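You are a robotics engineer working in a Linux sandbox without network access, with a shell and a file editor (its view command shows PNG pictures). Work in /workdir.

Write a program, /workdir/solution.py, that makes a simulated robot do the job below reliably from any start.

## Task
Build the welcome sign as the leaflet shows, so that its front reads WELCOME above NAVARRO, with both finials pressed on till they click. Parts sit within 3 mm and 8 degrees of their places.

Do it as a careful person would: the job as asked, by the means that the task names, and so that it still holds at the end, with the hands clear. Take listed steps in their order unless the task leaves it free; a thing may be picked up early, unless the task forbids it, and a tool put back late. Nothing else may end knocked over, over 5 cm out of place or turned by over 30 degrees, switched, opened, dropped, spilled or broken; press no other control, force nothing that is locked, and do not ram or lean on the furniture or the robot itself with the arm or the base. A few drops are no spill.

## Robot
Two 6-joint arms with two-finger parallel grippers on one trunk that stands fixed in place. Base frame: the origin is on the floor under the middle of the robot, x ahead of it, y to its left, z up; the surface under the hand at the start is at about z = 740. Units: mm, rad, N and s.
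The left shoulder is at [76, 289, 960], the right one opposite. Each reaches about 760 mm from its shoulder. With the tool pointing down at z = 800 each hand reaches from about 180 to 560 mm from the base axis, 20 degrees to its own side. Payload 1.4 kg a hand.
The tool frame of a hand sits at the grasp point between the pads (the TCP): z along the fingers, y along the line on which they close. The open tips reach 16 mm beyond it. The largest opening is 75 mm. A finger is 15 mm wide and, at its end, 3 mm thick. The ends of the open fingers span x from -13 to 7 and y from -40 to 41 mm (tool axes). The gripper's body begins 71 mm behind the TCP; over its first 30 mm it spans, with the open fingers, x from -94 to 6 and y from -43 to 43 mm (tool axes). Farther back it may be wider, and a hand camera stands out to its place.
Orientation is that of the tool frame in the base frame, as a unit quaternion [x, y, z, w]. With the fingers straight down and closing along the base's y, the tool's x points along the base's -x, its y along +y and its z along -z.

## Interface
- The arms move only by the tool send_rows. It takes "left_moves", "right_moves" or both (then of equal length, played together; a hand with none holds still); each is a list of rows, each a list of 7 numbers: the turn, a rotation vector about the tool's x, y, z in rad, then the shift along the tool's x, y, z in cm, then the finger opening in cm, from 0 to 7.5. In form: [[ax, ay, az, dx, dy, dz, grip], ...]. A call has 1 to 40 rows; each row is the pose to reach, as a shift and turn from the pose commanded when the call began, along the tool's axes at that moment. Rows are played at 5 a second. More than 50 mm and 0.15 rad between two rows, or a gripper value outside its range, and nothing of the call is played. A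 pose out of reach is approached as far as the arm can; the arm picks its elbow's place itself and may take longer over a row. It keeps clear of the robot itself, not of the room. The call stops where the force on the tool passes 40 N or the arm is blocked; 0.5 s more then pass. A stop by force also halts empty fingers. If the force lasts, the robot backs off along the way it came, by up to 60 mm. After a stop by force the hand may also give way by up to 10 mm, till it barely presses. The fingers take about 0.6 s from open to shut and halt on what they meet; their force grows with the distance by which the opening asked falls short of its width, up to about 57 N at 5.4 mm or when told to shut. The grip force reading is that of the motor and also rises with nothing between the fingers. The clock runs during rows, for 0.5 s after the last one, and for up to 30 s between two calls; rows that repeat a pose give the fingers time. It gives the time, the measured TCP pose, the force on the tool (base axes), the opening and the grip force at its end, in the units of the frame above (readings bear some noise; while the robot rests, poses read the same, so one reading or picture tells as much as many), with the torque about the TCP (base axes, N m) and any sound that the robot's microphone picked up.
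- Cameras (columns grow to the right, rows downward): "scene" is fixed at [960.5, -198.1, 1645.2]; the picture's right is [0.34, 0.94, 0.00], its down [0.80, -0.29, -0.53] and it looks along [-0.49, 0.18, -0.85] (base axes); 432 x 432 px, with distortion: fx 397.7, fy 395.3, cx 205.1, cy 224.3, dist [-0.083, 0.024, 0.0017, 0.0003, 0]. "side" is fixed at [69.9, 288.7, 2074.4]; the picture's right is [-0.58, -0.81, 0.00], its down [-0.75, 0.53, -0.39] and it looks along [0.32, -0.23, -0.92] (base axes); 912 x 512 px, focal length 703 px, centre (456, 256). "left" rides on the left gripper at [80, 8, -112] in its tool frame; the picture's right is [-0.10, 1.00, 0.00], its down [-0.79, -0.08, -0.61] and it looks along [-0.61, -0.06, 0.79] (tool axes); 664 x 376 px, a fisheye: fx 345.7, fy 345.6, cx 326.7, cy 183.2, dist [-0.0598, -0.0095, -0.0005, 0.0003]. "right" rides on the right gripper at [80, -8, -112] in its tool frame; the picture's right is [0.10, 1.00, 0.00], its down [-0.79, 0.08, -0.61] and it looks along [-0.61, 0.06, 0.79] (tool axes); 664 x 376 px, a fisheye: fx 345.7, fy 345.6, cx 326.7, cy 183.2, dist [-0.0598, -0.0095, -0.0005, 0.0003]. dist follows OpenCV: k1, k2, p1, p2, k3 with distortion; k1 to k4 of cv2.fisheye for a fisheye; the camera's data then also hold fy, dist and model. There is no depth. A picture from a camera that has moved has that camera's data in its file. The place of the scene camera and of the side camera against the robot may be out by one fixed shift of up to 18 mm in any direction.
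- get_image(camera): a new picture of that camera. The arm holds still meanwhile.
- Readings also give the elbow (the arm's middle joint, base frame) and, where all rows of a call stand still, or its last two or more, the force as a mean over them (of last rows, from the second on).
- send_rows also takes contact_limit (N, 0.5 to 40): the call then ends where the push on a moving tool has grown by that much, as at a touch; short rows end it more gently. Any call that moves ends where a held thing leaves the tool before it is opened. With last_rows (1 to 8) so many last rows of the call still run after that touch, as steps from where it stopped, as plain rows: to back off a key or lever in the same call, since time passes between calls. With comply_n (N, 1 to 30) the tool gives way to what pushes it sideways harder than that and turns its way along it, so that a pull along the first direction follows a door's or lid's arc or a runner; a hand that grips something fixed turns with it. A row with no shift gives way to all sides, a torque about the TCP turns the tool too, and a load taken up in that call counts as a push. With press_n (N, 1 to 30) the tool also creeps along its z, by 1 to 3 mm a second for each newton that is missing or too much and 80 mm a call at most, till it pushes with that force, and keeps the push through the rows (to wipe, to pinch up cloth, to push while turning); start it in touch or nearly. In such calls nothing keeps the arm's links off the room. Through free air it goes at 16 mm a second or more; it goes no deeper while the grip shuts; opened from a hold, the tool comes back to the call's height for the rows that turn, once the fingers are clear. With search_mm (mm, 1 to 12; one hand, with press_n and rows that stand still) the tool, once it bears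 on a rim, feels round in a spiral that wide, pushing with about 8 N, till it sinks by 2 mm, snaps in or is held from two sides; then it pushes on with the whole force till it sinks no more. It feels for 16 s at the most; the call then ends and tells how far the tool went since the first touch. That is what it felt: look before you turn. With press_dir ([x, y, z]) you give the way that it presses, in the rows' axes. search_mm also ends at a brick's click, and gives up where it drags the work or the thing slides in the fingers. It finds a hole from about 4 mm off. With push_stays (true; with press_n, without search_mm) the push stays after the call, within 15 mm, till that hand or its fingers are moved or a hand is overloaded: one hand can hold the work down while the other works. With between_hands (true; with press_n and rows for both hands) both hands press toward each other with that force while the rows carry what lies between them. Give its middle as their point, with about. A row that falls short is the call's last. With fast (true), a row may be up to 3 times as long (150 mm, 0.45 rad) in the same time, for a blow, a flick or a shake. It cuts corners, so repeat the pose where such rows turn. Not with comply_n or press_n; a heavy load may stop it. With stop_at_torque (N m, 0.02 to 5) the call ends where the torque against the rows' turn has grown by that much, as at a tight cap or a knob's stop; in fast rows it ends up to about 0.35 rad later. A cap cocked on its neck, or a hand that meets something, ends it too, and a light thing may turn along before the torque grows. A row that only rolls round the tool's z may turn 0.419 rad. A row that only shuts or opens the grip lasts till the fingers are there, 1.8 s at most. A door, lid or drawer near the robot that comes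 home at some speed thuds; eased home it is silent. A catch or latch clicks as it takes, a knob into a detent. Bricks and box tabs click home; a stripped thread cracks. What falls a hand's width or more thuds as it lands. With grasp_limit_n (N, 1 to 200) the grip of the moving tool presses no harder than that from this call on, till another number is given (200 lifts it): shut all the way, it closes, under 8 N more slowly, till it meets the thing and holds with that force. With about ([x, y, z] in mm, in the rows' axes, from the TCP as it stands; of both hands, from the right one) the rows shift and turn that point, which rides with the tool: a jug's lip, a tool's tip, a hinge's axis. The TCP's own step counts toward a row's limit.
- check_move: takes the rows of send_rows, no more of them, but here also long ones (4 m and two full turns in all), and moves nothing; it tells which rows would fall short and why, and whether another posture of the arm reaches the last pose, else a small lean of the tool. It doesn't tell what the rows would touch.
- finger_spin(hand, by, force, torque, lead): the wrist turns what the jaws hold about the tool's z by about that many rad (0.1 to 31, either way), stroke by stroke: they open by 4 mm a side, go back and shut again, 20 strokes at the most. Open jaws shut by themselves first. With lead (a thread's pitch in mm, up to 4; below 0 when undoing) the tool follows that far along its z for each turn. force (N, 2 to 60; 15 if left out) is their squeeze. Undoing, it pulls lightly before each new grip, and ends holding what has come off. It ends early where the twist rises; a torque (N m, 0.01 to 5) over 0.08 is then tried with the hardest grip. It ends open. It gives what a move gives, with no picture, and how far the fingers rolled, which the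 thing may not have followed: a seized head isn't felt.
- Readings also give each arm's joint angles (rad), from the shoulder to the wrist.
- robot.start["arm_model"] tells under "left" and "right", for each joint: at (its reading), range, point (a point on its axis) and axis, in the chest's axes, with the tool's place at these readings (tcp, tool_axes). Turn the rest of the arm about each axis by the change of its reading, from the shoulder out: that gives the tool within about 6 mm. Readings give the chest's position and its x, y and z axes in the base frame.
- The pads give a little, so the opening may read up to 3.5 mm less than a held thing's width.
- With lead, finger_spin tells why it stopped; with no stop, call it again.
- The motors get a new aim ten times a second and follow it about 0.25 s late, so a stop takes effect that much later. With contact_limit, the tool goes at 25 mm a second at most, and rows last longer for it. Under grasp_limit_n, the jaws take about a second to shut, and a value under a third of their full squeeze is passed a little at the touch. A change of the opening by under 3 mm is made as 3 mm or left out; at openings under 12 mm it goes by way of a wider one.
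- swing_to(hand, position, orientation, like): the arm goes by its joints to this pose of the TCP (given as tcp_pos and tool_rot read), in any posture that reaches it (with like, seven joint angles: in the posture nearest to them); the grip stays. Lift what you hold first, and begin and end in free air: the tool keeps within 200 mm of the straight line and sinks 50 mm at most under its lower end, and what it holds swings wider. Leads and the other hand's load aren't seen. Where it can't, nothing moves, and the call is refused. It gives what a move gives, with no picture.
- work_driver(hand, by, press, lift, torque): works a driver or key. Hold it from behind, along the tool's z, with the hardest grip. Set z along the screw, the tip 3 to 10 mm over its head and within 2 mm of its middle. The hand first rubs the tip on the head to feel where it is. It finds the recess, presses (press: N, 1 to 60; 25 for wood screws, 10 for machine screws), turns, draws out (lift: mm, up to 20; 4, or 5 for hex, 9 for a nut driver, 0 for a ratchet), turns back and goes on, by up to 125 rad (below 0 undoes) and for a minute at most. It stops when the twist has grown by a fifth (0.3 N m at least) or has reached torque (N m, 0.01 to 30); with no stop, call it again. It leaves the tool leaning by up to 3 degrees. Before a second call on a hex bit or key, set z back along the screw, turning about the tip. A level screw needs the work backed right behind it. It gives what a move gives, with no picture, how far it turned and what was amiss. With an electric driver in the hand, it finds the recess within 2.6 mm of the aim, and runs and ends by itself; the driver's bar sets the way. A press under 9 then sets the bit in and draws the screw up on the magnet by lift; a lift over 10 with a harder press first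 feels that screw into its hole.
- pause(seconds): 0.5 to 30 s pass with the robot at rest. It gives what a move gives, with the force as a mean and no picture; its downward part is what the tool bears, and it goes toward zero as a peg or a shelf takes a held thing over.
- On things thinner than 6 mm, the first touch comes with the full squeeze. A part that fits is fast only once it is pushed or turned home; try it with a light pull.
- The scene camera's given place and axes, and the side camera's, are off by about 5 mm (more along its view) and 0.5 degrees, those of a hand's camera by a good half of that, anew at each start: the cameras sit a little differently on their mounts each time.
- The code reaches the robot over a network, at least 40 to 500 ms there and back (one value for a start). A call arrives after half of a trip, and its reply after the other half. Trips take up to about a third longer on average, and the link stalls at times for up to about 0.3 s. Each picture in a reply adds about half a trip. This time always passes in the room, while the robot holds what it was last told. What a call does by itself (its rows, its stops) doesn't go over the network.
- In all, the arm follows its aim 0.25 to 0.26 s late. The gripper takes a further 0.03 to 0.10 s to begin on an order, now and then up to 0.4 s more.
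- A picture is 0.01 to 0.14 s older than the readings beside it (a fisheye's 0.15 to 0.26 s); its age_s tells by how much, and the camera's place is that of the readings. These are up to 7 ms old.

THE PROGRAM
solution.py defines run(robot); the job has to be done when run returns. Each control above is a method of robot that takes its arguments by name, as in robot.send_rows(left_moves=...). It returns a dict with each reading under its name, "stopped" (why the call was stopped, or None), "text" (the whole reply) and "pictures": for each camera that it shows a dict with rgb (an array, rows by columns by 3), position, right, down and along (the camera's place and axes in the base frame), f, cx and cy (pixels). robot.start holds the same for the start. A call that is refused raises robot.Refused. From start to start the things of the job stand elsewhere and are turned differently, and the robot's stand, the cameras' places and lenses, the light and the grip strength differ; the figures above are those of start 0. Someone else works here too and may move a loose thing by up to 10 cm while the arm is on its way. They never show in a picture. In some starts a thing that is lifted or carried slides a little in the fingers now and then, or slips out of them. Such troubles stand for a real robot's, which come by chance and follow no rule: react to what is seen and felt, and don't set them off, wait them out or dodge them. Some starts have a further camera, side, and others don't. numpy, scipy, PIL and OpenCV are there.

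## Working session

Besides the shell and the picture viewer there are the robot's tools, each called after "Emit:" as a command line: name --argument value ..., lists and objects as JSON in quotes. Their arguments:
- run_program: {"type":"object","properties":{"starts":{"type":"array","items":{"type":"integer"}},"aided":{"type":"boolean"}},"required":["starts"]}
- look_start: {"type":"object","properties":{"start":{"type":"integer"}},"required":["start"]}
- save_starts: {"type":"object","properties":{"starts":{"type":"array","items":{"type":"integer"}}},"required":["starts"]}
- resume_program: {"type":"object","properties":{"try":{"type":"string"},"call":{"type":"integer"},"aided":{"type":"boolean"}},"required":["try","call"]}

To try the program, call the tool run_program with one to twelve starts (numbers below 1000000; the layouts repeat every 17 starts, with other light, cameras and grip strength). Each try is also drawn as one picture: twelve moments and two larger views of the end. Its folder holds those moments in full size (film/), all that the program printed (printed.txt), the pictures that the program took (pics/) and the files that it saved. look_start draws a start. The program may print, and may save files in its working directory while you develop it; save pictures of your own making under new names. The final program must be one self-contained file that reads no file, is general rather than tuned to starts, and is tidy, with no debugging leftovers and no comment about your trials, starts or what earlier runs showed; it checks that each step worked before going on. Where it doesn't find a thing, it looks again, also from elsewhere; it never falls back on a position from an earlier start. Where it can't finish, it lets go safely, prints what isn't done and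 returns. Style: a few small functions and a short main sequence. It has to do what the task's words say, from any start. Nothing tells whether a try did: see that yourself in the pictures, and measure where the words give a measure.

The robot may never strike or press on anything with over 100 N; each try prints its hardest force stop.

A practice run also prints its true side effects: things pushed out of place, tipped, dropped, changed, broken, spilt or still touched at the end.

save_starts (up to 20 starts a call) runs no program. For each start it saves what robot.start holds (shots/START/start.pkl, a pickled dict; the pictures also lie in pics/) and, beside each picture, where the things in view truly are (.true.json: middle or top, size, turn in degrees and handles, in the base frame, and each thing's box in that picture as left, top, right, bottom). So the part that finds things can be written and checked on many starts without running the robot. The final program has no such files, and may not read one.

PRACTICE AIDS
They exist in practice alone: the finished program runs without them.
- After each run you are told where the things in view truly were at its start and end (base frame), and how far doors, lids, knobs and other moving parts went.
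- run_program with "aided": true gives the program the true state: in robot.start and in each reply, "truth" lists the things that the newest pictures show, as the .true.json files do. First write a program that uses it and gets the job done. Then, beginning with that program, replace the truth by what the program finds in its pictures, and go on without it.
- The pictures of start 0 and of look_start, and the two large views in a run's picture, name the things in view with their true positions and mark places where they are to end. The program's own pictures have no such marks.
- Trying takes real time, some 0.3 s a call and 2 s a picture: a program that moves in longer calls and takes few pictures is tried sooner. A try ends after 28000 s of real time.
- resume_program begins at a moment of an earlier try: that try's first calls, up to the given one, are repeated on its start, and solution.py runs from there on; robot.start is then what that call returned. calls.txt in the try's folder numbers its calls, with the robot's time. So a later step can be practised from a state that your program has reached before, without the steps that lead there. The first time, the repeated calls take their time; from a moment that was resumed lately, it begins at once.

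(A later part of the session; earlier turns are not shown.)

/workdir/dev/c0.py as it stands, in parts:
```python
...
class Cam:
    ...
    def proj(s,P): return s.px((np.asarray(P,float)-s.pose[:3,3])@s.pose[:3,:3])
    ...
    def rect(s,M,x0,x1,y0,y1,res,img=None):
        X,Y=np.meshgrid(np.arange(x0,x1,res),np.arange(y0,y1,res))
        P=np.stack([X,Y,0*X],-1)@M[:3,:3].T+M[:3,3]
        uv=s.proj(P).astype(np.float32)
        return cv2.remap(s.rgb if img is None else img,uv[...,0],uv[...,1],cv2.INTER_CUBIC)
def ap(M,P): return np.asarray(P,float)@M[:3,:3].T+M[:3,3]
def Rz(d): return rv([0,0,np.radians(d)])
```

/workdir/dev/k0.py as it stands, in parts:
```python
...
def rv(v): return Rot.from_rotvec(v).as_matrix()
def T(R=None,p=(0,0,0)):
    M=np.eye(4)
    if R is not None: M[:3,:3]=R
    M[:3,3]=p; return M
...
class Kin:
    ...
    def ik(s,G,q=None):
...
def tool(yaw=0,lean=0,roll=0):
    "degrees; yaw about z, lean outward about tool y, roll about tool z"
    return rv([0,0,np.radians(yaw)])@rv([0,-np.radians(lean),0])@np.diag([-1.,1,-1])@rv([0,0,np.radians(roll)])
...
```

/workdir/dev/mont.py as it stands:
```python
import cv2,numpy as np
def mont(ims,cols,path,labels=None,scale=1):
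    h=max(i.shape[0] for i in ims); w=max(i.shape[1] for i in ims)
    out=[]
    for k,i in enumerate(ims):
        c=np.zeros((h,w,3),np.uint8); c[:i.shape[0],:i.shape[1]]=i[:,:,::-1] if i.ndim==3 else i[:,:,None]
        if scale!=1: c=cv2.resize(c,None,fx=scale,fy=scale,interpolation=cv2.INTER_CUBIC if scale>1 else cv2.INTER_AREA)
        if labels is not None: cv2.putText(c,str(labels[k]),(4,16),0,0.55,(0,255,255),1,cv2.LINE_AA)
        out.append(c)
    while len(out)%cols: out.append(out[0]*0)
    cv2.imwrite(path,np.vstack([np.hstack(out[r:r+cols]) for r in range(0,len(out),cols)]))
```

View /workdir/tmp/a.png

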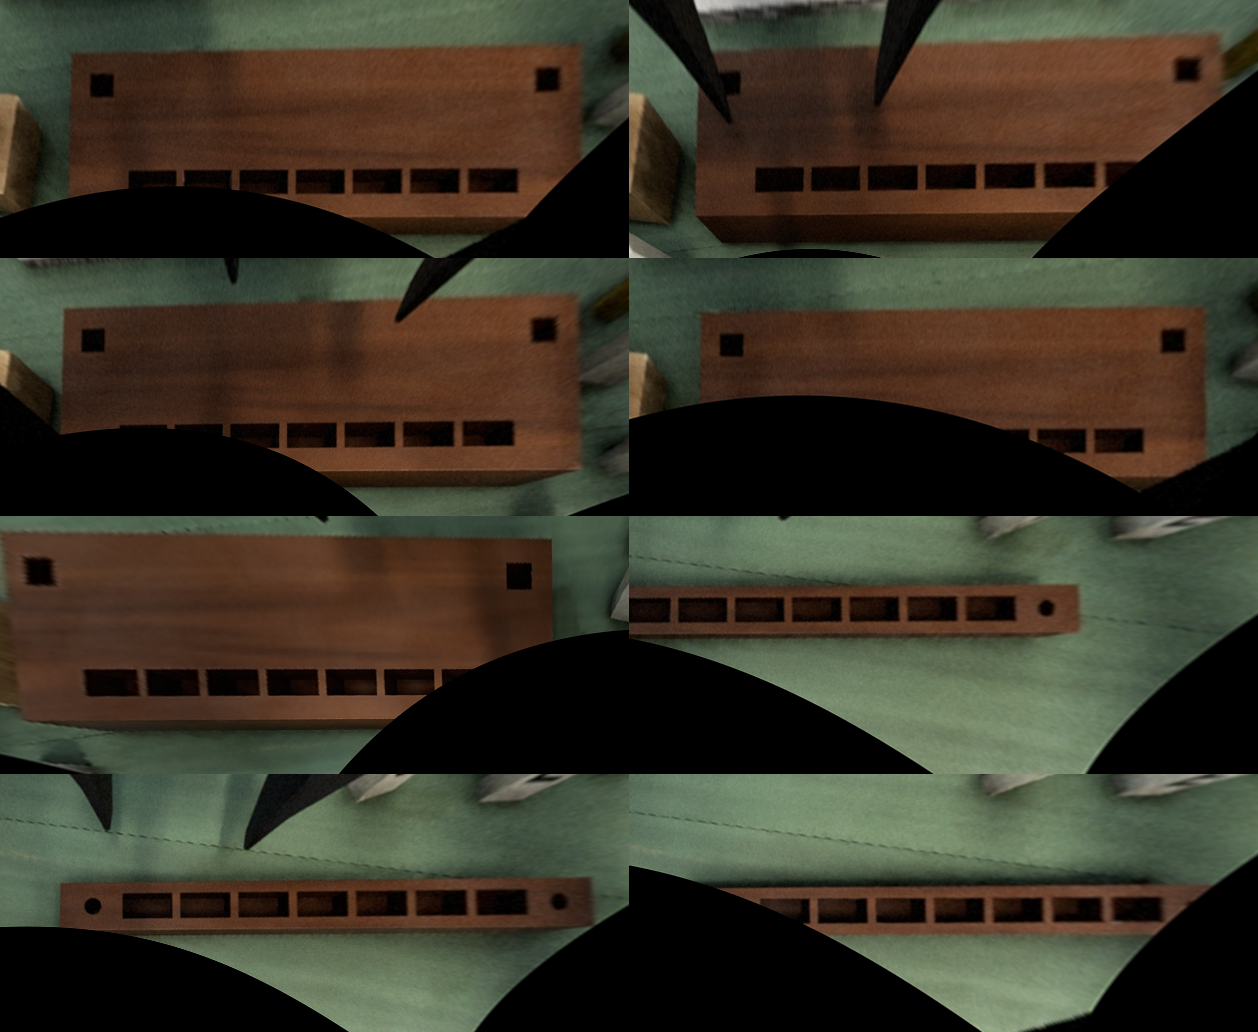

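View /workdir/tmp/b.png

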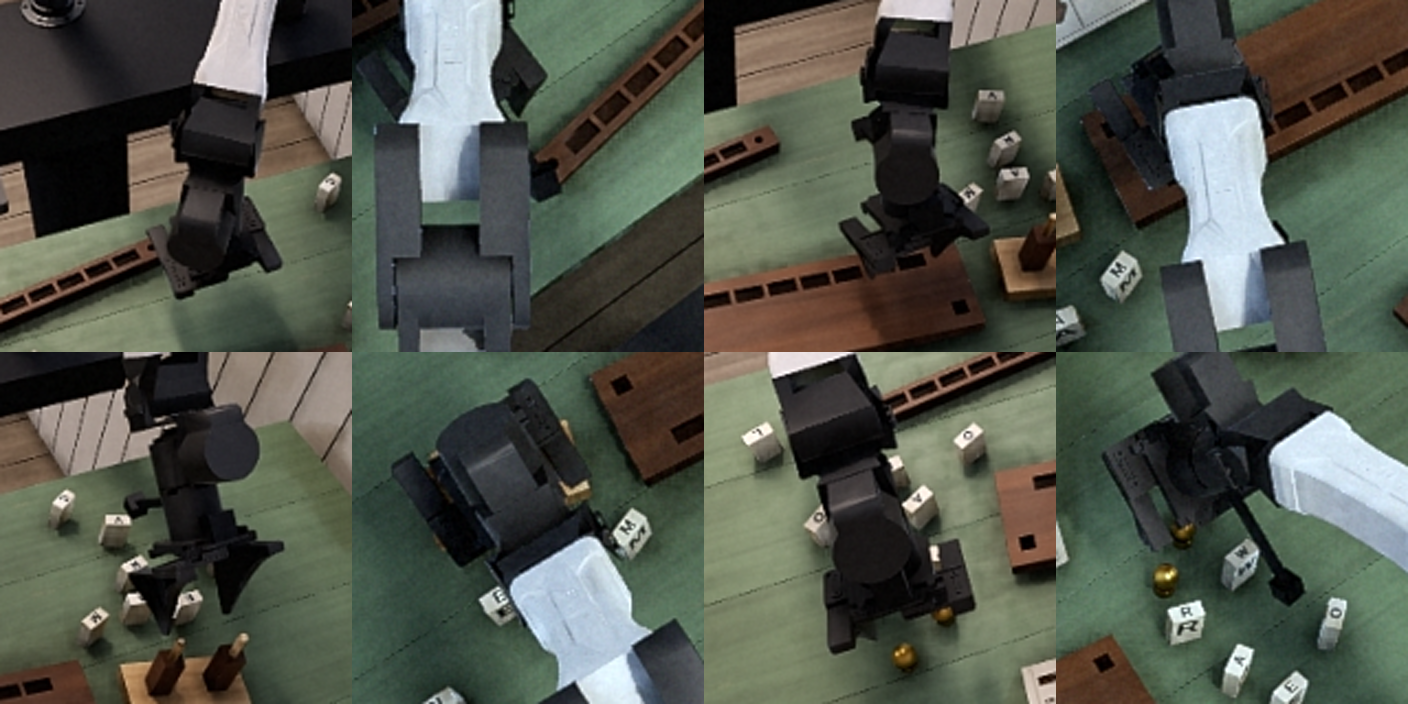

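```bash
cd /workdir
cd dev; cat > e0.py <<'EOF'
from c0 import *
from scipy.optimize import least_squares
def rect_edges(cx,cy,w,h,z,sign,step=3,margin=1.5):
    "points, tangents, direction to the brighter side"
    P=[];D=[];A=[]
    for (a,b,n) in (((-1,-1),(1,-1),(0,1)),((1,-1),(1,1),(-1,0)),((1,1),(-1,1),(0,-1)),((-1,1),(-1,-1),(1,0))):
        a=np.array([cx+a[0]*w/2,cy+a[1]*h/2,z]);b=np.array([cx+b[0]*w/2,cy+b[1]*h/2,z])
        L=np.linalg.norm(b-a); k=max(2,int(round(L)/step))
        for t in np.linspace(margin/L,1-margin/L,k):
            P.append(a+(b-a)*t);D.append((b-a)/L);A.append([n[0]*sign,n[1]*sign,0])
    return np.array(P),np.array(D),np.array(A,float)
def measure(cam,M,P,D,A,img,rng,minc=4):
    u=cam.proj(ap(M,P)); t=cam.proj(ap(M,P+D*.1))-u; a=cam.proj(ap(M,P+A*.1))-u
    t/=np.linalg.norm(t,axis=1)[:,None]; n=np.c_[-t[:,1],t[:,0]]; n*=np.sign((n*a).sum(1))[:,None]
    s=np.arange(-rng-1.5,rng+1.6,0.5)
    G=u[:,None,None]+s[None,:,None,None]*n[:,None,None]+np.array([-1,0,1])[None,None,:,None]*t[:,None,None]
    G=G.reshape(len(P),-1,2).astype(np.float32)
    pr=cv2.remap(img,G[...,0],G[...,1],cv2.INTER_CUBIC,borderValue=np.nan).reshape(len(P),len(s),3).mean(2)
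    g=np.nan_to_num(pr[:,4:]-pr[:,:-4]); s=s[2:-2]
    k=1+g[:,1:-1].argmax(1); i=np.arange(len(P))
    y0,y1,y2=g[i,k-1],g[i,k],g[i,k+1]
    off=s[k]+0.5*np.clip(0.5*(y0-y2)/np.minimum(y0-2*y1+y2,-1e-6),-1,1)
    ok=(y1>minc)&(y1>=y0)&(y1>=y2)&np.isfinite(pr).all(1)
    return u+off[:,None]*n,n,ok
def dM(x): return T(rv(x[3:6]),x[:3])
EOF
cat > g1.py <<'EOF'
from e0 import *
L=pickle.load(open('../runs/003_start0/log.pkl','rb'))
def base(g):
    pitch,sw,sh,sy,px,py,pw=g
    parts=[rect_edges(0,0,344,116,0,1,6)]+[rect_edges(pitch*i,sy,sw,sh,0,-1) for i in range(-3,4)]+[rect_edges(px*s,py,pw,pw,0,-1) for s in(-1,1)]
    return [np.vstack(x) for x in zip(*parts)]
import e0
def fixed(cx,cy,w,h,sign,nw,nh):
    P=[];D=[];A=[]
    for (a,b,n,k) in (((-1,-1),(1,-1),(0,1),nw),((1,-1),(1,1),(-1,0),nh),((1,1),(-1,1),(0,-1),nw),((-1,1),(-1,-1),(1,0),nh)):
        a=np.array([cx+a[0]*w/2,cy+a[1]*h/2,0]);b=np.array([cx+b[0]*w/2,cy+b[1]*h/2,0])
        t=np.linspace(0.12,0.88,k)[:,None]
        P.append(a+(b-a)*t);D.append(np.tile((b-a)/np.linalg.norm(b-a),(k,1)));A.append(np.tile([n[0]*sign,n[1]*sign,0.],(k,1)))
    return np.vstack(P),np.vstack(D),np.vstack(A)
def circ(cx,r):
    a=np.linspace(0,2*np.pi,16,endpoint=False); A=np.c_[np.cos(a),np.sin(a),0*a]
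    return A*r+[cx,0,0],np.c_[-np.sin(a),np.cos(a),0*a],A
def base(g):
    pitch,sw,sh,sy,px,py,pw=g
    parts=[fixed(0,0,344,116,1,50,16)]+[fixed(pitch*i,sy,sw,sh,-1,8,4) for i in range(-3,4)]+[fixed(px*s,py,pw,pw,-1,5,5) for s in(-1,1)]
    return [np.vstack(x) for x in zip(*parts)]
def rail(g):
    pitch,sw,sh,px,d=g
    parts=[fixed(0,0,344,32,1,50,8)]+[fixed(pitch*i,0,sw,sh,-1,8,4) for i in range(-3,4)]+[circ(px*s,d/2) for s in(-1,1)]
    return [np.vstack(x) for x in zip(*parts)]
def feat(rgb):
    f=rgb.astype(np.float32); return f[...,0]-0.7*f[...,1]+0.3*f[...,0]
def init(cam,M,model,g):
    # coarse search by template on the rectified plane
    F=feat(cam.rgb); R=cam.rect(M,-240,240,-120,120,2,img=F)
    P,D,A=model(g); best=None
    for sc in (0.98,1,1.03,1.06,1.09):
      for ang in np.arange(-5,5.1,1):
        K=np.zeros((90,210),np.float32)
        for sg in(1,-1):
            Q=(P+sg*A*2)@Rz(ang).T*sc/2+[105,45,0]
            np.add.at(K,(Q[:,1].round().astype(int),Q[:,0].round().astype(int)),sg)
        S=cv2.matchTemplate(cv2.GaussianBlur(R,(0,0),0.8),K,cv2.TM_CCORR); _,v,_,l=cv2.minMaxLoc(S)
        if best is None or v>best[0]: best=(v,sc,ang,l)
    v,sc,ang,l=best
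    M2=M@T(Rz(ang),[(l[0]+105)*2-240,(l[1]+45)*2-120,0]); c=cam.pose[:3,3]
    M2[:3,3]=c+(M2[:3,3]-c)/sc
    return M2
def run(model,g,M0,views):
    cams=[Cam(L[i]['pic']) for i in views]; Ms=[init(c,M0,model,g) for c in cams]; g=np.array(g,float)
    for it,rng in enumerate((6,5,4,3,2,2,1.5,1.5)):
        P,D,A=model(g); ms=[measure(c,M,P,D,A,feat(c.rgb),rng) for c,M in zip(cams,Ms)]
        def res(x):
            P=model(g+x[:len(g)]*(it>2))[0]
            return np.concatenate([((c.proj(ap(M@dM(x[len(g)+6*k:][:6]*[1,1,1,.01,.01,.01]),P))-u)*n).sum(1)[ok] for k,(c,M,(u,n,ok)) in enumerate(zip(cams,Ms,ms))]+[x*1e-2])
        r=least_squares(res,np.zeros(len(g)+6*len(cams)),loss='cauchy',f_scale=max(0.3,rng/5),max_nfev=12)
        g=g+r.x[:len(g)]*(it>2); Ms=[M@dM(r.x[len(g)+6*k:][:6]*[1,1,1,.01,.01,.01]) for k,M in enumerate(Ms)]
    print(g,np.median(np.abs(r.fun)))
    for i,c,M,m in zip(views,cams,Ms,ms):
        E=M0@np.linalg.inv(M); print(i,m[2].sum(),ap(E,c.pose[:3,3])-c.pose[:3,3],np.degrees(Rot.from_matrix(E[:3,:3]).as_rotvec()))
    return cams,Ms
if __name__=='__main__':
    cams,Ms=run(base,[38,33,17,-34,150,34,15.5],T(Rz(-97),[576,4,766]),[5,6,8,9,19,18])
    ims=[c.rect(M,-180,0,-90,65,0.3)[::-1] for c,M in zip(cams[1:2],Ms[1:2])]
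    cams,Ms=run(rail,[38,33,17,150,11],T(Rz(-82),[351,-134,762]),[2,16,17,23])
    ims+=[c.rect(M,-180,0,-45,30,0.3)[::-1] for c,M in zip(cams[:1],Ms[:1])]
    mont([np.clip(i*1.8,0,255).astype(np.uint8) for i in ims],2,'../tmp/a.png')
EOF
python3 g1.py
```

```text
[ 38.03  32.65  16.65 -33.72 150.09  34.22  16.16] 0.15227012469474602
5 268 [ 4.11 -3.4  -4.36] [ 0.99 -0.73  0.53]
6 288 [ 4.43 -3.19 -4.67] [ 1.   -0.75  0.45]
8 258 [ 1.83 -6.99 -4.82] [ 1.   -0.79  0.3 ]
9 157 [ 3.33 -4.14 -4.21] [ 1.05 -0.85  0.56]
19 297 [-0.55 -2.7  -1.29] [-0.81  2.53 -0.76]
18 217 [-0.37 -1.26  0.32] [-0.59  2.43 -0.75]
[ 38.49  33.22  16.99 151.9   11.11] 0.12343796782030331
2 307 [-2.17 -3.79 -9.18] [ 1.13 -2.56 -0.32]
16 316 [ 3.23 -1.91  5.63] [-1.29  2.15 -1.  ]
17 316 [ 3.03 -2.33  5.04] [-1.28  2.09 -0.95]
23 308 [ 2.49 -2.06  7.16] [-0.03  2.32 -1.03]
```

View /workdir/tmp/a.png

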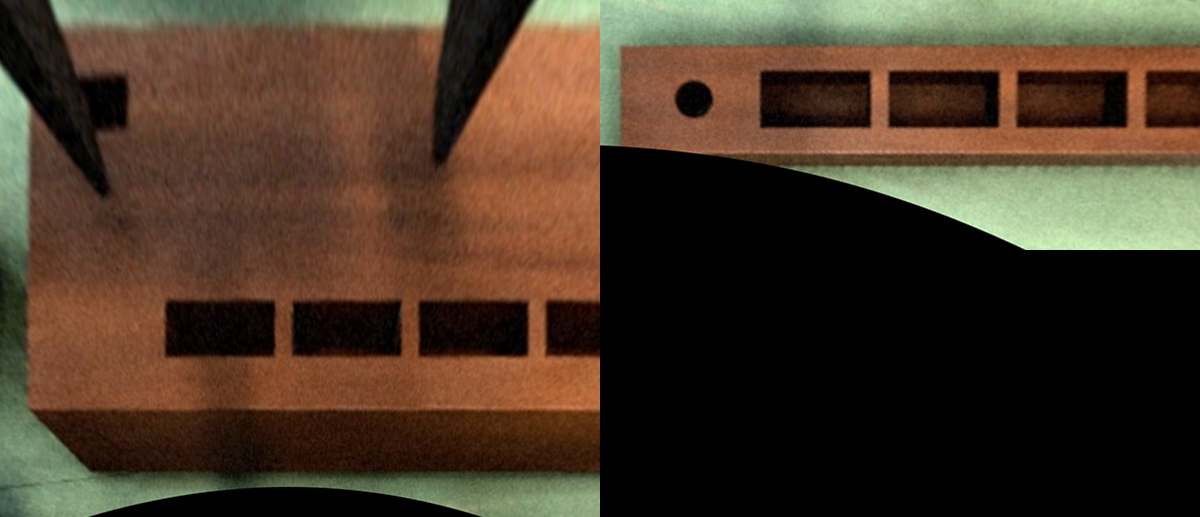

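```bash
cd /workdir/dev; cat > t1.py <<'EOF'
from c0 import *
import json
ims=[]
for i in range(17):
    s=pickle.load(open(f'../shots/{i}/start.pkl','rb'))
    d=json.load(open(f'../shots/{i}/pics/000_side.true.json'))['things']
    B=np.array([t['centre'][:2]+[t['yaw']] for t in d if t['name']=='letter block'])
    r=np.hypot(B[:,0]-60,np.abs(B[:,1])-300)
    print(i,'x',B[:,0].min(),B[:,0].max(),'|y|',np.abs(B[:,1]).min(),np.abs(B[:,1]).max(),'yaw',B[:,2].min(),B[:,2].max(),'r',np.sort(r)[-5:].round())
    c=Cam(s['pictures']['side']); im=c.rect(T(Rz(-90),[0,0,740]),-620,620,150,950,3)[::-1].copy()
    for x in range(200,1000,100): cv2.line(im,(0,int((950-x)/3)),(8 if x%500 else 20,int((950-x)/3)),(255,0,0),1)
    ims.append(im)
mont(ims[:15],3,'../tmp/a.png',list(range(17)))
EOF
python3 t1.py
```

```text
0 x 320.0 603.0 |y| 175.0 428.0 yaw -112.0 -58.0 r [451. 456. 456. 527. 543.]
1 x 320.0 650.0 |y| 85.0 404.0 yaw -134.0 -59.0 r [479. 508. 559. 594. 628.]
2 x 324.0 616.0 |y| 173.0 428.0 yaw -123.0 -61.0 r [461. 484. 505. 520. 570.]
3 x 258.0 583.0 |y| 141.0 460.0 yaw -122.0 -55.0 r [375. 391. 430. 466. 528.]
4 x 225.0 557.0 |y| 184.0 348.0 yaw -127.0 -67.0 r [388. 420. 429. 499. 507.]
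5 x 443.0 663.0 |y| 153.0 476.0 yaw -126.0 -56.0 r [473. 494. 559. 603. 611.]
6 x 301.0 606.0 |y| 116.0 486.0 yaw -124.0 -53.0 r [518. 538. 540. 546. 564.]
7 x 381.0 562.0 |y| 180.0 476.0 yaw -122.0 -60.0 r [435. 457. 460. 502. 512.]
8 x 406.0 615.0 |y| 184.0 464.0 yaw -126.0 -59.0 r [494. 499. 503. 512. 567.]
9 x 358.0 561.0 |y| 199.0 444.0 yaw -124.0 -100.0 r [436. 438. 440. 496. 511.]
10 x 324.0 618.0 |y| 111.0 509.0 yaw -123.0 -56.0 r [469. 510. 512. 516. 589.]
11 x 294.0 581.0 |y| 133.0 457.0 yaw -119.0 -56.0 r [375. 419. 470. 530. 532.]
12 x 355.0 644.0 |y| 193.0 446.0 yaw -124.0 -55.0 r [442. 479. 524. 527. 587.]
13 x 329.0 646.0 |y| 117.0 446.0 yaw -126.0 -60.0 r [466. 516. 560. 564. 591.]
14 x 376.0 612.0 |y| 159.0 463.0 yaw -125.0 -55.0 r [493. 493. 499. 519. 568.]
15 x 289.0 517.0 |y| 168.0 380.0 yaw -127.0 -62.0 r [385. 434. 448. 460. 465.]
16 x 375.0 621.0 |y| 197.0 377.0 yaw -127.0 -62.0 r [501. 504. 505. 519. 564.]
```

View /workdir/tmp/a.png

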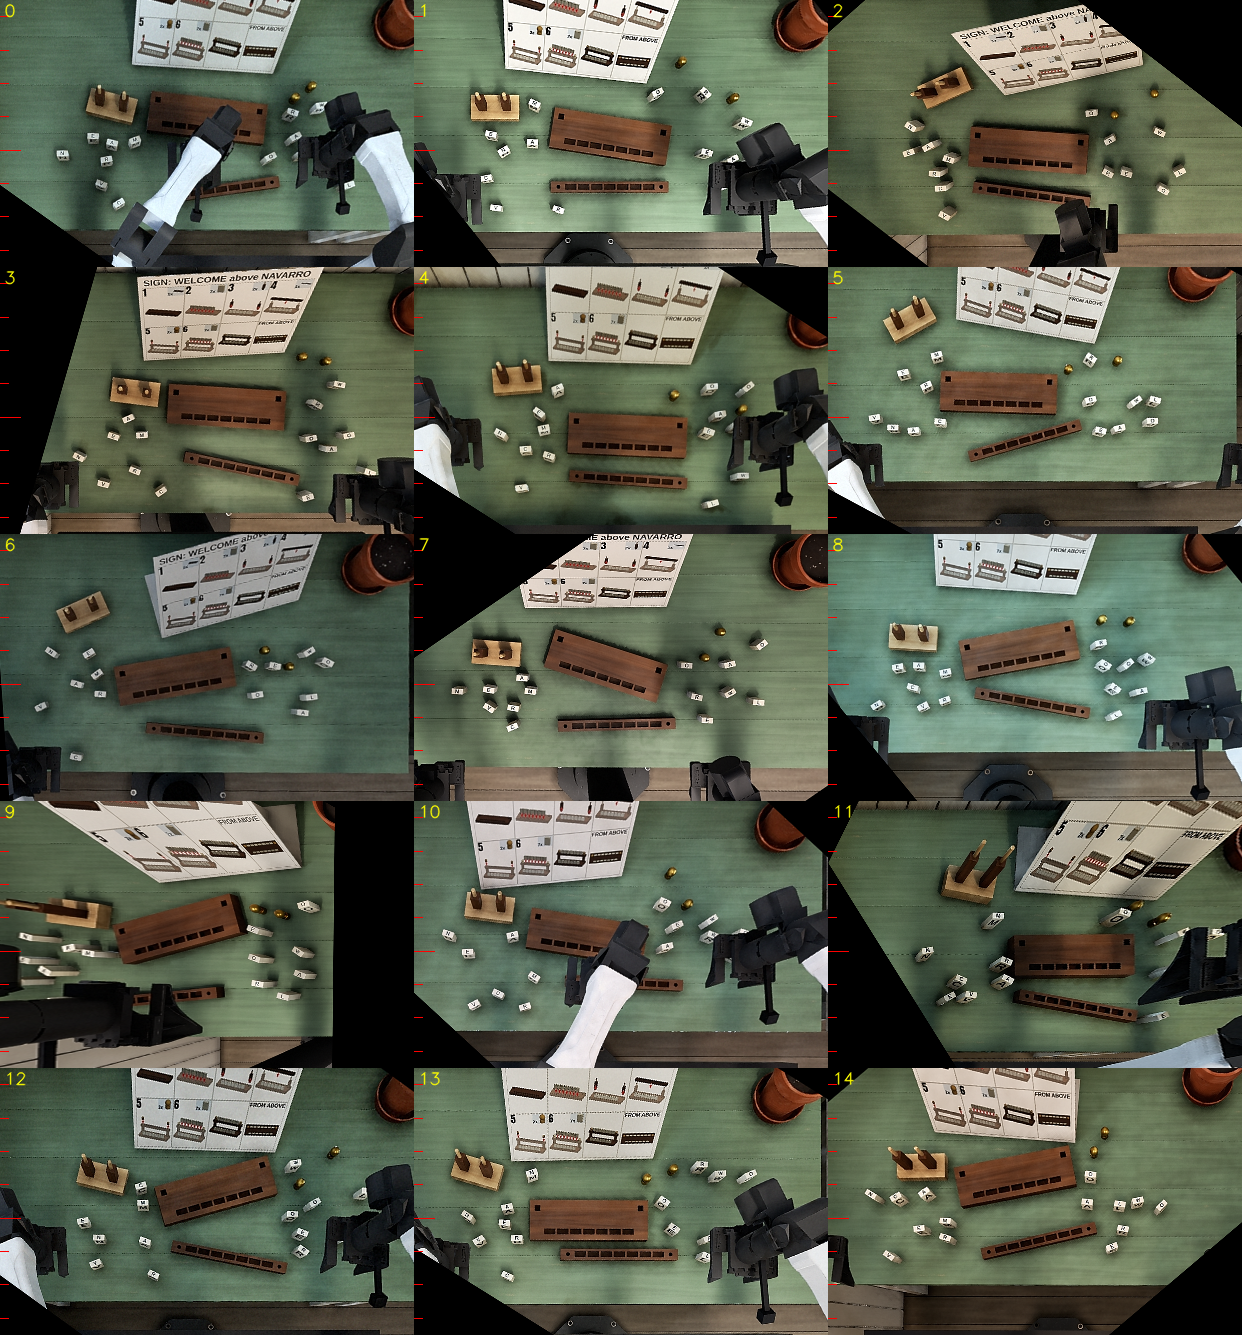

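```bash
cd /workdir
cat > solution.py <<'EOF'
import sys; sys.path.insert(0,'/workdir/dev')
from k0 import *
def run(robot):
    log=[]; rng=np.random.default_rng(1)
    tr=robot.start['truth']; print(type(tr))
    th=tr['things'] if isinstance(tr,dict) else tr
    B=[t for t in th if t['name']=='sign base'][0]
    bx,by,_=B['centre']
    def snap(h,r,tag):
        o=robot.get_image(camera=h)
        log.append(dict(hand=h,r={k:v for k,v in r.items() if k not in('text','pictures')},pic=o['pictures'][h],tag=tag,truth=o.get('truth')))
    def swing(h,p,R):
        robot.swing_to(hand=h,position=list(map(float,p)),orientation=Rot.from_matrix(R).as_quat().tolist())
        return robot.pause(seconds=0.5)
    for h,s in (('left',1),('right',-1)):
        k=Kin(robot.start,h); o='right' if s>0 else 'left'
        swing(o,[300,-s*420,980],tool(0,0))
        n=0
        while n<36:
            R=tool(-s*rng.uniform(-30,100),rng.uniform(-10,45))@rv([rng.uniform(-.15,.15),0,0])
            look=np.array([bx+rng.uniform(-120,20),by+s*rng.uniform(-60,150),766])
            d=rng.uniform(200,330)
            cam=look-R@np.array([-0.45,0,0.89])*d
            p=cam-R@[80,0,-112]
            if p[2]<(880 if abs(p[1]-by)>120 else 840) or cam[2]<900: continue
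            q,e=k.ik(T(R,p))
            if e>0.2 or q[2]<0.4 or abs(q[3])>1.5: continue
            try: r=swing(h,p,R)
            except robot.Refused as ex: print(ex); continue
            snap(h,r,'cal'); n+=1
        R=tool(0,25); p=np.array([bx-50,by+s*110,830]); r=swing(h,p+[0,0,50],R); r=swing(h,p,R)
        def rows(L): return robot.send_rows(**{h+'_moves':[[0,0,0,*(R.T@d/10),g] for d,g in L]})
        for g in (5,3.2,2.4,1.6,0.8,0,7.5):
            r=rows([(np.zeros(3),g)]*3); snap(h,r,'grip')
        if s>0:
          for ax in np.eye(3):
            cmd=p.copy(); out=[]
            for st in [1]*5+[-1]*8+[1]*3:
                r=rows([(ax*st,7.5)]); cmd=cmd+ax*st; snap(h,r,'step'); log[-1]['cmd']=cmd
        swing(h,[350,s*300,980],tool(0,0))
    pickle.dump((robot.start,log),open('log.pkl','wb'))
EOF
```

```text
(no output)
```

Emit:
run_program --starts '[2,8]' --aided true

```text
start 2: the program ran to its end; ended at 402 s after 356 calls; force stops 0; side effects: none; picture: runs/004_start2/film.png
truly, at the start (base frame, mm): sign base middle [505.0, 11.0, 753.0], turned -94.0 degrees; sign post middle [674.0, 288.0, 808.0], turned -66.0 degrees; sign post middle [703.0, 224.0, 808.0], turned -66.0 degrees; letter rail middle [375.0, 4.0, 751.0], turned -98.0 degrees; letter block middle [560.0, -369.0, 763.0], turned -114.0 degrees; letter block middle [505.0, 347.0, 763.0], turned -71.0 degrees; letter block middle [446.0, -428.0, 763.0], turned -63.0 degrees; letter block middle [402.0, 257.0, 763.0], turned -87.0 degrees; letter block middle [616.0, -173.0, 763.0], turned -83.0 degrees; letter block middle [485.0, 234.0, 763.0], turned -107.0 degrees; letter block middle [442.0, -274.0, 763.0], turned -107.0 degrees; letter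 block middle [578.0, 342.0, 763.0], turned -123.0 degrees; letter block middle [538.0, -226.0, 763.0], turned -61.0 degrees; letter block middle [324.0, 246.0, 763.0], turned -118.0 degrees; letter block middle [521.0, 292.0, 763.0], turned -61.0 degrees; letter block middle [444.0, -220.0, 763.0], turned -118.0 degrees
truly, at the end (base frame, mm): sign base middle [505.0, 11.0, 753.0], turned -94.0 degrees; sign post middle [674.0, 288.0, 808.0], turned -66.0 degrees; sign post middle [703.0, 224.0, 808.0], turned -66.0 degrees; letter rail middle [375.0, 4.0, 751.0], turned -98.0 degrees; letter block middle [560.0, -369.0, 763.0], turned -114.0 degrees; letter block middle [505.0, 347.0, 763.0], turned -71.0 degrees; letter block middle [446.0, -428.0, 763.0], turned -63.0 degrees; letter block middle [402.0, 257.0, 763.0], turned -87.0 degrees; letter block middle [616.0, -173.0, 763.0], turned -83.0 degrees; letter block middle [485.0, 234.0, 763.0], turned -107.0 degrees; letter block middle [442.0, -274.0, 763.0], turned -107.0 degrees; letter block middle [578.0, 342.0, 763.0], turned -123.0 degrees; letter block middle [538.0, -226.0, 763.0], turned -61.0 degrees; letter block middle [324.0, 246.0, 763.0], turned -118.0 degrees; letter block middle [521.0, 292.0, 763.0], turned -61.0 degrees; letter block middle [444.0, -220.0, 763.0], turned -118.0 degrees
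<class 'list'>

start 8: the program ran to its end; ended at 326 s after 356 calls; force stops 0; side effects: none; picture: runs/004_start8/film.png
truly, at the start (base frame, mm): sign base middle [602.0, 49.0, 753.0], turned -80.0 degrees; sign post middle [642.0, 396.0, 808.0], turned -94.0 degrees; sign post middle [638.0, 326.0, 808.0], turned -94.0 degrees; letter rail middle [446.0, 10.0, 751.0], turned -100.0 degrees; letter block middle [571.0, -325.0, 763.0], turned -126.0 degrees; letter block middle [548.0, 403.0, 763.0], turned -79.0 degrees; letter block middle [406.0, -228.0, 763.0], turned -62.0 degrees; letter block middle [489.0, 360.0, 763.0], turned -107.0 degrees; letter block middle [553.0, -198.0, 763.0], turned -122.0 degrees; letter block middle [532.0, 266.0, 763.0], turned -79.0 degrees; letter block middle [485.0, -226.0, 763.0], turned -126.0 degrees; letter block middle [438.0, 464.0, 763.0], turned -59.0 degrees; letter block middle [476.0, -301.0, 763.0], turned -78.0 degrees; letter block middle [434.0, 331.0, 763.0], turned -64.0 degrees; letter block middle [552.0, 342.0, 763.0], turned -92.0 degrees; letter block middle [615.0, -184.0, 763.0], turned -80.0 degrees
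truly, at the end (base frame, mm): sign base middle [602.0, 49.0, 753.0], turned -80.0 degrees; sign post middle [642.0, 396.0, 808.0], turned -94.0 degrees; sign post middle [638.0, 326.0, 808.0], turned -94.0 degrees; letter rail middle [446.0, 10.0, 751.0], turned -100.0 degrees; letter block middle [571.0, -325.0, 763.0], turned -126.0 degrees; letter block middle [548.0, 403.0, 763.0], turned -79.0 degrees; letter block middle [406.0, -228.0, 763.0], turned -62.0 degrees; letter block middle [489.0, 360.0, 763.0], turned -107.0 degrees; letter block middle [553.0, -198.0, 763.0], turned -122.0 degrees; letter block middle [532.0, 266.0, 763.0], turned -79.0 degrees; letter block middle [485.0, -226.0, 763.0], turned -126.0 degrees; letter block middle [438.0, 464.0, 763.0], turned -59.0 degrees; letter block middle [476.0, -301.0, 763.0], turned -78.0 degrees; letter block middle [434.0, 331.0, 763.0], turned -64.0 degrees; letter block middle [552.0, 342.0, 763.0], turned -92.0 degrees; letter block middle [615.0, -184.0, 763.0], turned -80.0 degrees
<class 'list'>
```

```bash
cd /workdir/dev; cat > g2.py <<'EOF'
from g1 import *
import sys
g=[38,33,17,-34,150,34,16.5]
def fitview(c,M0):
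    M=init(c,M0,base,g); P,D,A=base(g); F=feat(c.rgb)
    for rng in (6,5,4,3,2,2,1.5):
        u,n,ok=measure(c,M,P,D,A,F,rng)
        if ok.sum()<20: return None
        r=least_squares(lambda x:((c.proj(ap(M@dM(x*[1,1,1,.01,.01,.01]),P))-u)*n).sum(1)[ok],np.zeros(6),loss='cauchy',f_scale=max(0.3,rng/5),max_nfev=10)
        M=M@dM(r.x*[1,1,1,.01,.01,.01])
    good=np.abs(r.fun)<0.7; k=np.flatnonzero(ok)[good]
    return dict(M=M,P=P[k],u=u[k],n=n[k],med=np.median(np.abs(r.fun)))
for run_,M0 in (('004_start2',T(Rz(-94),[505,11,766])),('004_start8',T(Rz(-80),[602,49,766]))):
    s,L=pickle.load(open(f'../runs/{run_}/log.pkl','rb'))
    for l in L:
        l['fit']=fitview(Cam(l['pic']),M0)
    print([(len(l['fit']['P']) if l['fit'] else 0) for l in L if l['tag']=='cal'])
    pickle.dump((s,L,M0),open(f'../tmp/{run_}.pkl','wb'))
    if run_=='004_start2':
        G=[l for l in L if l['tag']=='grip']
        mont([(255*(G[i]['pic']['rgb'][100:,150:520]/255)**0.6).astype(np.uint8) for i in (6,1,3,5,13,12)],3,'../tmp/a.png',[G[i]['r'][G[i]['hand']+'_gripper_width'] for i in (6,1,3,5,13,12)],scale=1.3)
    for l in L:
        if l['tag']=='step' and run_=='004_start8':
            c=Cam(l['pic']); E=M0@np.linalg.inv(l['fit']['M']); p=np.array(l['r']['left_tcp_pos'])
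            print(l['cmd'],p-l['cmd'],ap(E,p)-p,np.degrees(Rot.from_matrix(E[:3,:3]).as_rotvec()),l['r']['left_ft_force'])
EOF
python3 g2.py
```

```text
[253, 240, 204, 245, 264, 260, 248, 235, 230, 241, 185, 274, 216, 219, 260, 255, 144, 249, 234, 192, 163, 256, 228, 176, 222, 215, 252, 238, 235, 245, 255, 264, 247, 163, 238, 204, 271, 233, 175, 266, 274, 200, 284, 237, 244, 309, 241, 289, 301, 270, 252, 250, 185, 205, 241, 269, 244, 200, 298, 308, 276, 268, 245, 280, 202, 301, 247, 270, 192, 268, 249, 231]
[265, 239, 248, 181, 160, 295, 222, 248, 282, 208, 300, 298, 260, 222, 273, 209, 209, 298, 293, 263, 254, 306, 280, 223, 190, 238, 198, 285, 272, 302, 225, 228, 298, 204, 283, 261, 296, 294, 281, 251, 248, 282, 288, 229, 292, 296, 250, 303, 264, 283, 268, 298, 272, 272, 273, 259, 288, 293, 256, 227, 284, 281, 299, 293, 298, 263, 287, 309, 242, 296, 288, 289]
[553. 159. 830.] [-0.6  0.8  0.5] [-1.14  7.08 -9.8 ] [ 0.13  3.34 -1.82] [-0.4, 0.4, 0.5]
[554. 159. 830.] [-0.5  0.7  2.1] [-0.78  6.68 -9.65] [ 0.14  3.43 -1.86] [-2.8, 1.0, -0.3]
[555. 159. 830.] [0.4 0.3 2.3] [-0.96  6.57 -9.91] [ 0.12  3.43 -1.86] [-3.8, 1.3, 0.6]
[556. 159. 830.] [ 0.4 -0.4  2.3] [-0.91  6.74 -9.91] [ 0.12  3.34 -1.83] [-4.2, 1.6, -0.2]
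[557. 159. 830.] [ 0.4 -1.   2.5] [-1.05  6.12 -9.71] [ 0.15  3.38 -1.87] [4.7, -1.1, -0.1]
[556. 159. 830.] [-0.4  0.3 -0.3] [-1.22  6.42 -9.77] [ 0.16  3.41 -1.86] [2.3, -0.9, -0.4]
[555. 159. 830.] [ 0.3  0.2 -1. ] [ -1.08   6.61 -10.08] [ 0.14  3.39 -1.82] [1.9, -0.8, -0.2]
[554. 159. 830.] [-1.   0.7 -2.7] [ -1.16   6.91 -10.22] [ 0.14  3.34 -1.81] [6.6, -1.9, -0.5]
[553. 159. 830.] [-0.1  0.8 -3.1] [ -1.1    6.91 -10.07] [ 0.11  3.45 -1.81] [3.1, -0.8, 0.0]
[552. 159. 830.] [-0.7  1.2 -3.4] [-1.17  6.97 -9.92] [ 0.11  3.45 -1.82] [2.8, -1.7, -0.5]
[551. 159. 830.] [-0.2  0.4 -3.2] [ -0.89   7.45 -10.04] [ 0.09  3.46 -1.81] [1.5, -0.2, -1.0]
[550. 159. 830.] [-0.3  1.4 -2.6] [-0.76  7.23 -9.86] [ 0.11  3.47 -1.78] [3.5, -1.4, 0.4]
[549. 159. 830.] [ 0.2  2.  -3. ] [ -0.83   7.24 -10.41] [ 0.14  3.35 -1.77] [4.6, -1.2, -3.0]
[550. 159. 830.] [-0.9  1.5 -3.4] [-0.96  6.83 -9.97] [ 0.19  3.39 -1.77] [-0.1, 0.1, -1.1]
[551. 159. 830.] [-1.6  1.3 -3. ] [ -0.82   6.95 -10.03] [ 0.14  3.48 -1.8 ] [-0.8, 0.5, -1.0]
[552. 159. 830.] [-0.6  1.  -0.8] [-1.08  6.45 -9.91] [ 0.14  3.41 -1.81] [-1.0, 0.2, -1.3]
[552. 160. 830.] [-0.4  1.6 -1. ] [-1.33  6.01 -9.71] [ 0.16  3.36 -1.91] [-1.1, 0.1, 2.2]
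[552. 161. 830.] [-0.3  0.6 -0.7] [-1.37  5.4  -9.78] [ 0.12  3.5  -1.96] [0.0, -0.5, -0.5]
[552. 162. 830.] [-0.2  0.4 -0.7] [-1.26  4.98 -9.96] [ 0.12  3.44 -2.01] [0.6, 0.1, -0.3]
[552. 163. 830.] [-0.2 -0.1 -0.5] [-1.52  4.45 -9.77] [ 0.13  3.48 -1.97] [2.9, -2.5, -0.8]
[552. 164. 830.] [ 0.2 -0.3 -0.7] [-1.48  4.86 -9.8 ] [ 0.13  3.42 -1.98] [1.0, -0.5, 0.2]
[552. 163. 830.] [ 0.1  0.2 -0.8] [-1.32  5.31 -9.76] [ 0.13  3.42 -1.93] [-0.5, -1.1, -0.2]
[552. 162. 830.] [-0.2  0.3 -0.7] [-1.19  6.27 -9.84] [ 0.14  3.52 -1.85] [1.7, 0.3, -0.3]
[552. 161. 830.] [-0.7  0.2 -0.7] [-0.92  7.15 -9.87] [ 0.11  3.52 -1.84] [3.5, -0.2, -0.6]
[552. 160. 830.] [-0.1  1.1 -0.1] [-0.93  7.06 -9.96] [ 0.13  3.48 -1.79] [-1.7, 0.9, -0.4]
[552. 159. 830.] [0.8 1.6 1.1] [-0.75  7.33 -9.87] [ 0.11  3.47 -1.79] [-1.9, 0.8, 0.1]
[552. 158. 830.] [1.  1.2 1.4] [-0.84  7.47 -9.75] [ 0.14  3.36 -1.77] [-2.3, 2.2, 0.8]
[552. 157. 830.] [0.8 2.  1.1] [-0.71  7.33 -9.82] [ 0.13  3.36 -1.78] [-1.0, 0.3, 2.0]
[552. 156. 830.] [0.2 1.  1.4] [-0.76  7.5  -9.79] [ 0.14  3.38 -1.76] [-1.0, 1.1, 0.2]
[552. 157. 830.] [0.2 0.  1.5] [-0.71  7.55 -9.76] [ 0.14  3.43 -1.78] [-1.2, 0.4, 0.5]
[552. 158. 830.] [ 0.3 -0.6  1.4] [-0.92  7.08 -9.74] [ 0.13  3.46 -1.81] [-2.6, 0.2, 0.3]
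[552. 159. 830.] [ 0.8 -0.1  1.7] [-0.52  6.15 -9.26] [ 0.08  3.3  -1.92] [7.2, -1.5, -0.3]
[552. 159. 831.] [-0.3 -0.5 -0.5] [-1.16  6.38 -9.86] [ 0.12  3.46 -1.88] [-1.8, -0.2, 1.2]
[552. 159. 832.] [ 0.  -0.3 -0.6] [-1.37  5.81 -9.73] [ 0.15  3.4  -1.89] [-2.6, 0.9, 0.1]
[552. 159. 833.] [ 0.1 -0.5 -1.1] [ -1.4    5.66 -10.02] [ 0.14  3.43 -1.91] [2.0, -0.7, -1.6]
[552. 159. 834.] [-0.7  0.  -2.3] [-1.03  6.08 -9.76] [ 0.1   3.53 -1.91] [-0.9, 1.7, -0.5]
[552. 159. 835.] [-0.4  0.1 -2.6] [-1.32  5.72 -9.96] [ 0.12  3.47 -1.9 ] [-0.8, 0.2, -0.4]
[552. 159. 834.] [-0.3  0.3 -1.6] [ -1.27   5.58 -10.01] [ 0.12  3.44 -1.93] [-1.5, -0.1, -0.5]
[552. 159. 833.] [-0.2 -0.6 -0.6] [ -1.31   6.4  -10.  ] [ 0.14  3.47 -1.87] [0.7, -1.0, 0.4]
[552. 159. 832.] [-0.1 -0.2  0.5] [ -1.45   5.89 -10.02] [ 0.16  3.38 -1.9 ] [0.2, -0.6, -0.5]
[552. 159. 831.] [ 0.  -0.4  1.1] [-1.18  6.19 -9.78] [ 0.12  3.42 -1.88] [1.1, -0.3, -0.3]
[552. 159. 830.] [-0.4  0.2  0. ] [-1.13  6.15 -9.97] [ 0.14  3.4  -1.87] [1.6, -0.8, -0.2]
[552. 159. 829.] [-0.4  0.2  0.8] [-1.24  5.61 -9.61] [ 0.17  3.43 -1.9 ] [-1.7, 0.5, 0.3]
[552. 159. 828.] [-0.4  0.2  1.9] [-1.15  5.71 -9.79] [ 0.12  3.37 -1.95] [-1.3, 0.0, -0.2]
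[552. 159. 827.] [-0.4  0.1  2.4] [-1.1   6.11 -9.75] [ 0.1   3.47 -1.9 ] [-2.5, 0.6, 0.1]
[552. 159. 828.] [-0.3  0.1  1.4] [-1.14  6.17 -9.65] [ 0.11  3.52 -1.89] [-2.5, 1.0, 0.3]
[552. 159. 829.] [-0.2  0.3  0.6] [-1.17  5.96 -9.8 ] [ 0.1   3.53 -1.91] [-0.7, 0.9, -0.4]
[552. 159. 830.] [-0.2  0.  -0.2] [ -1.21   5.96 -10.04] [ 0.13  3.25 -1.92] [-1.9, 1.1, -0.5]
```

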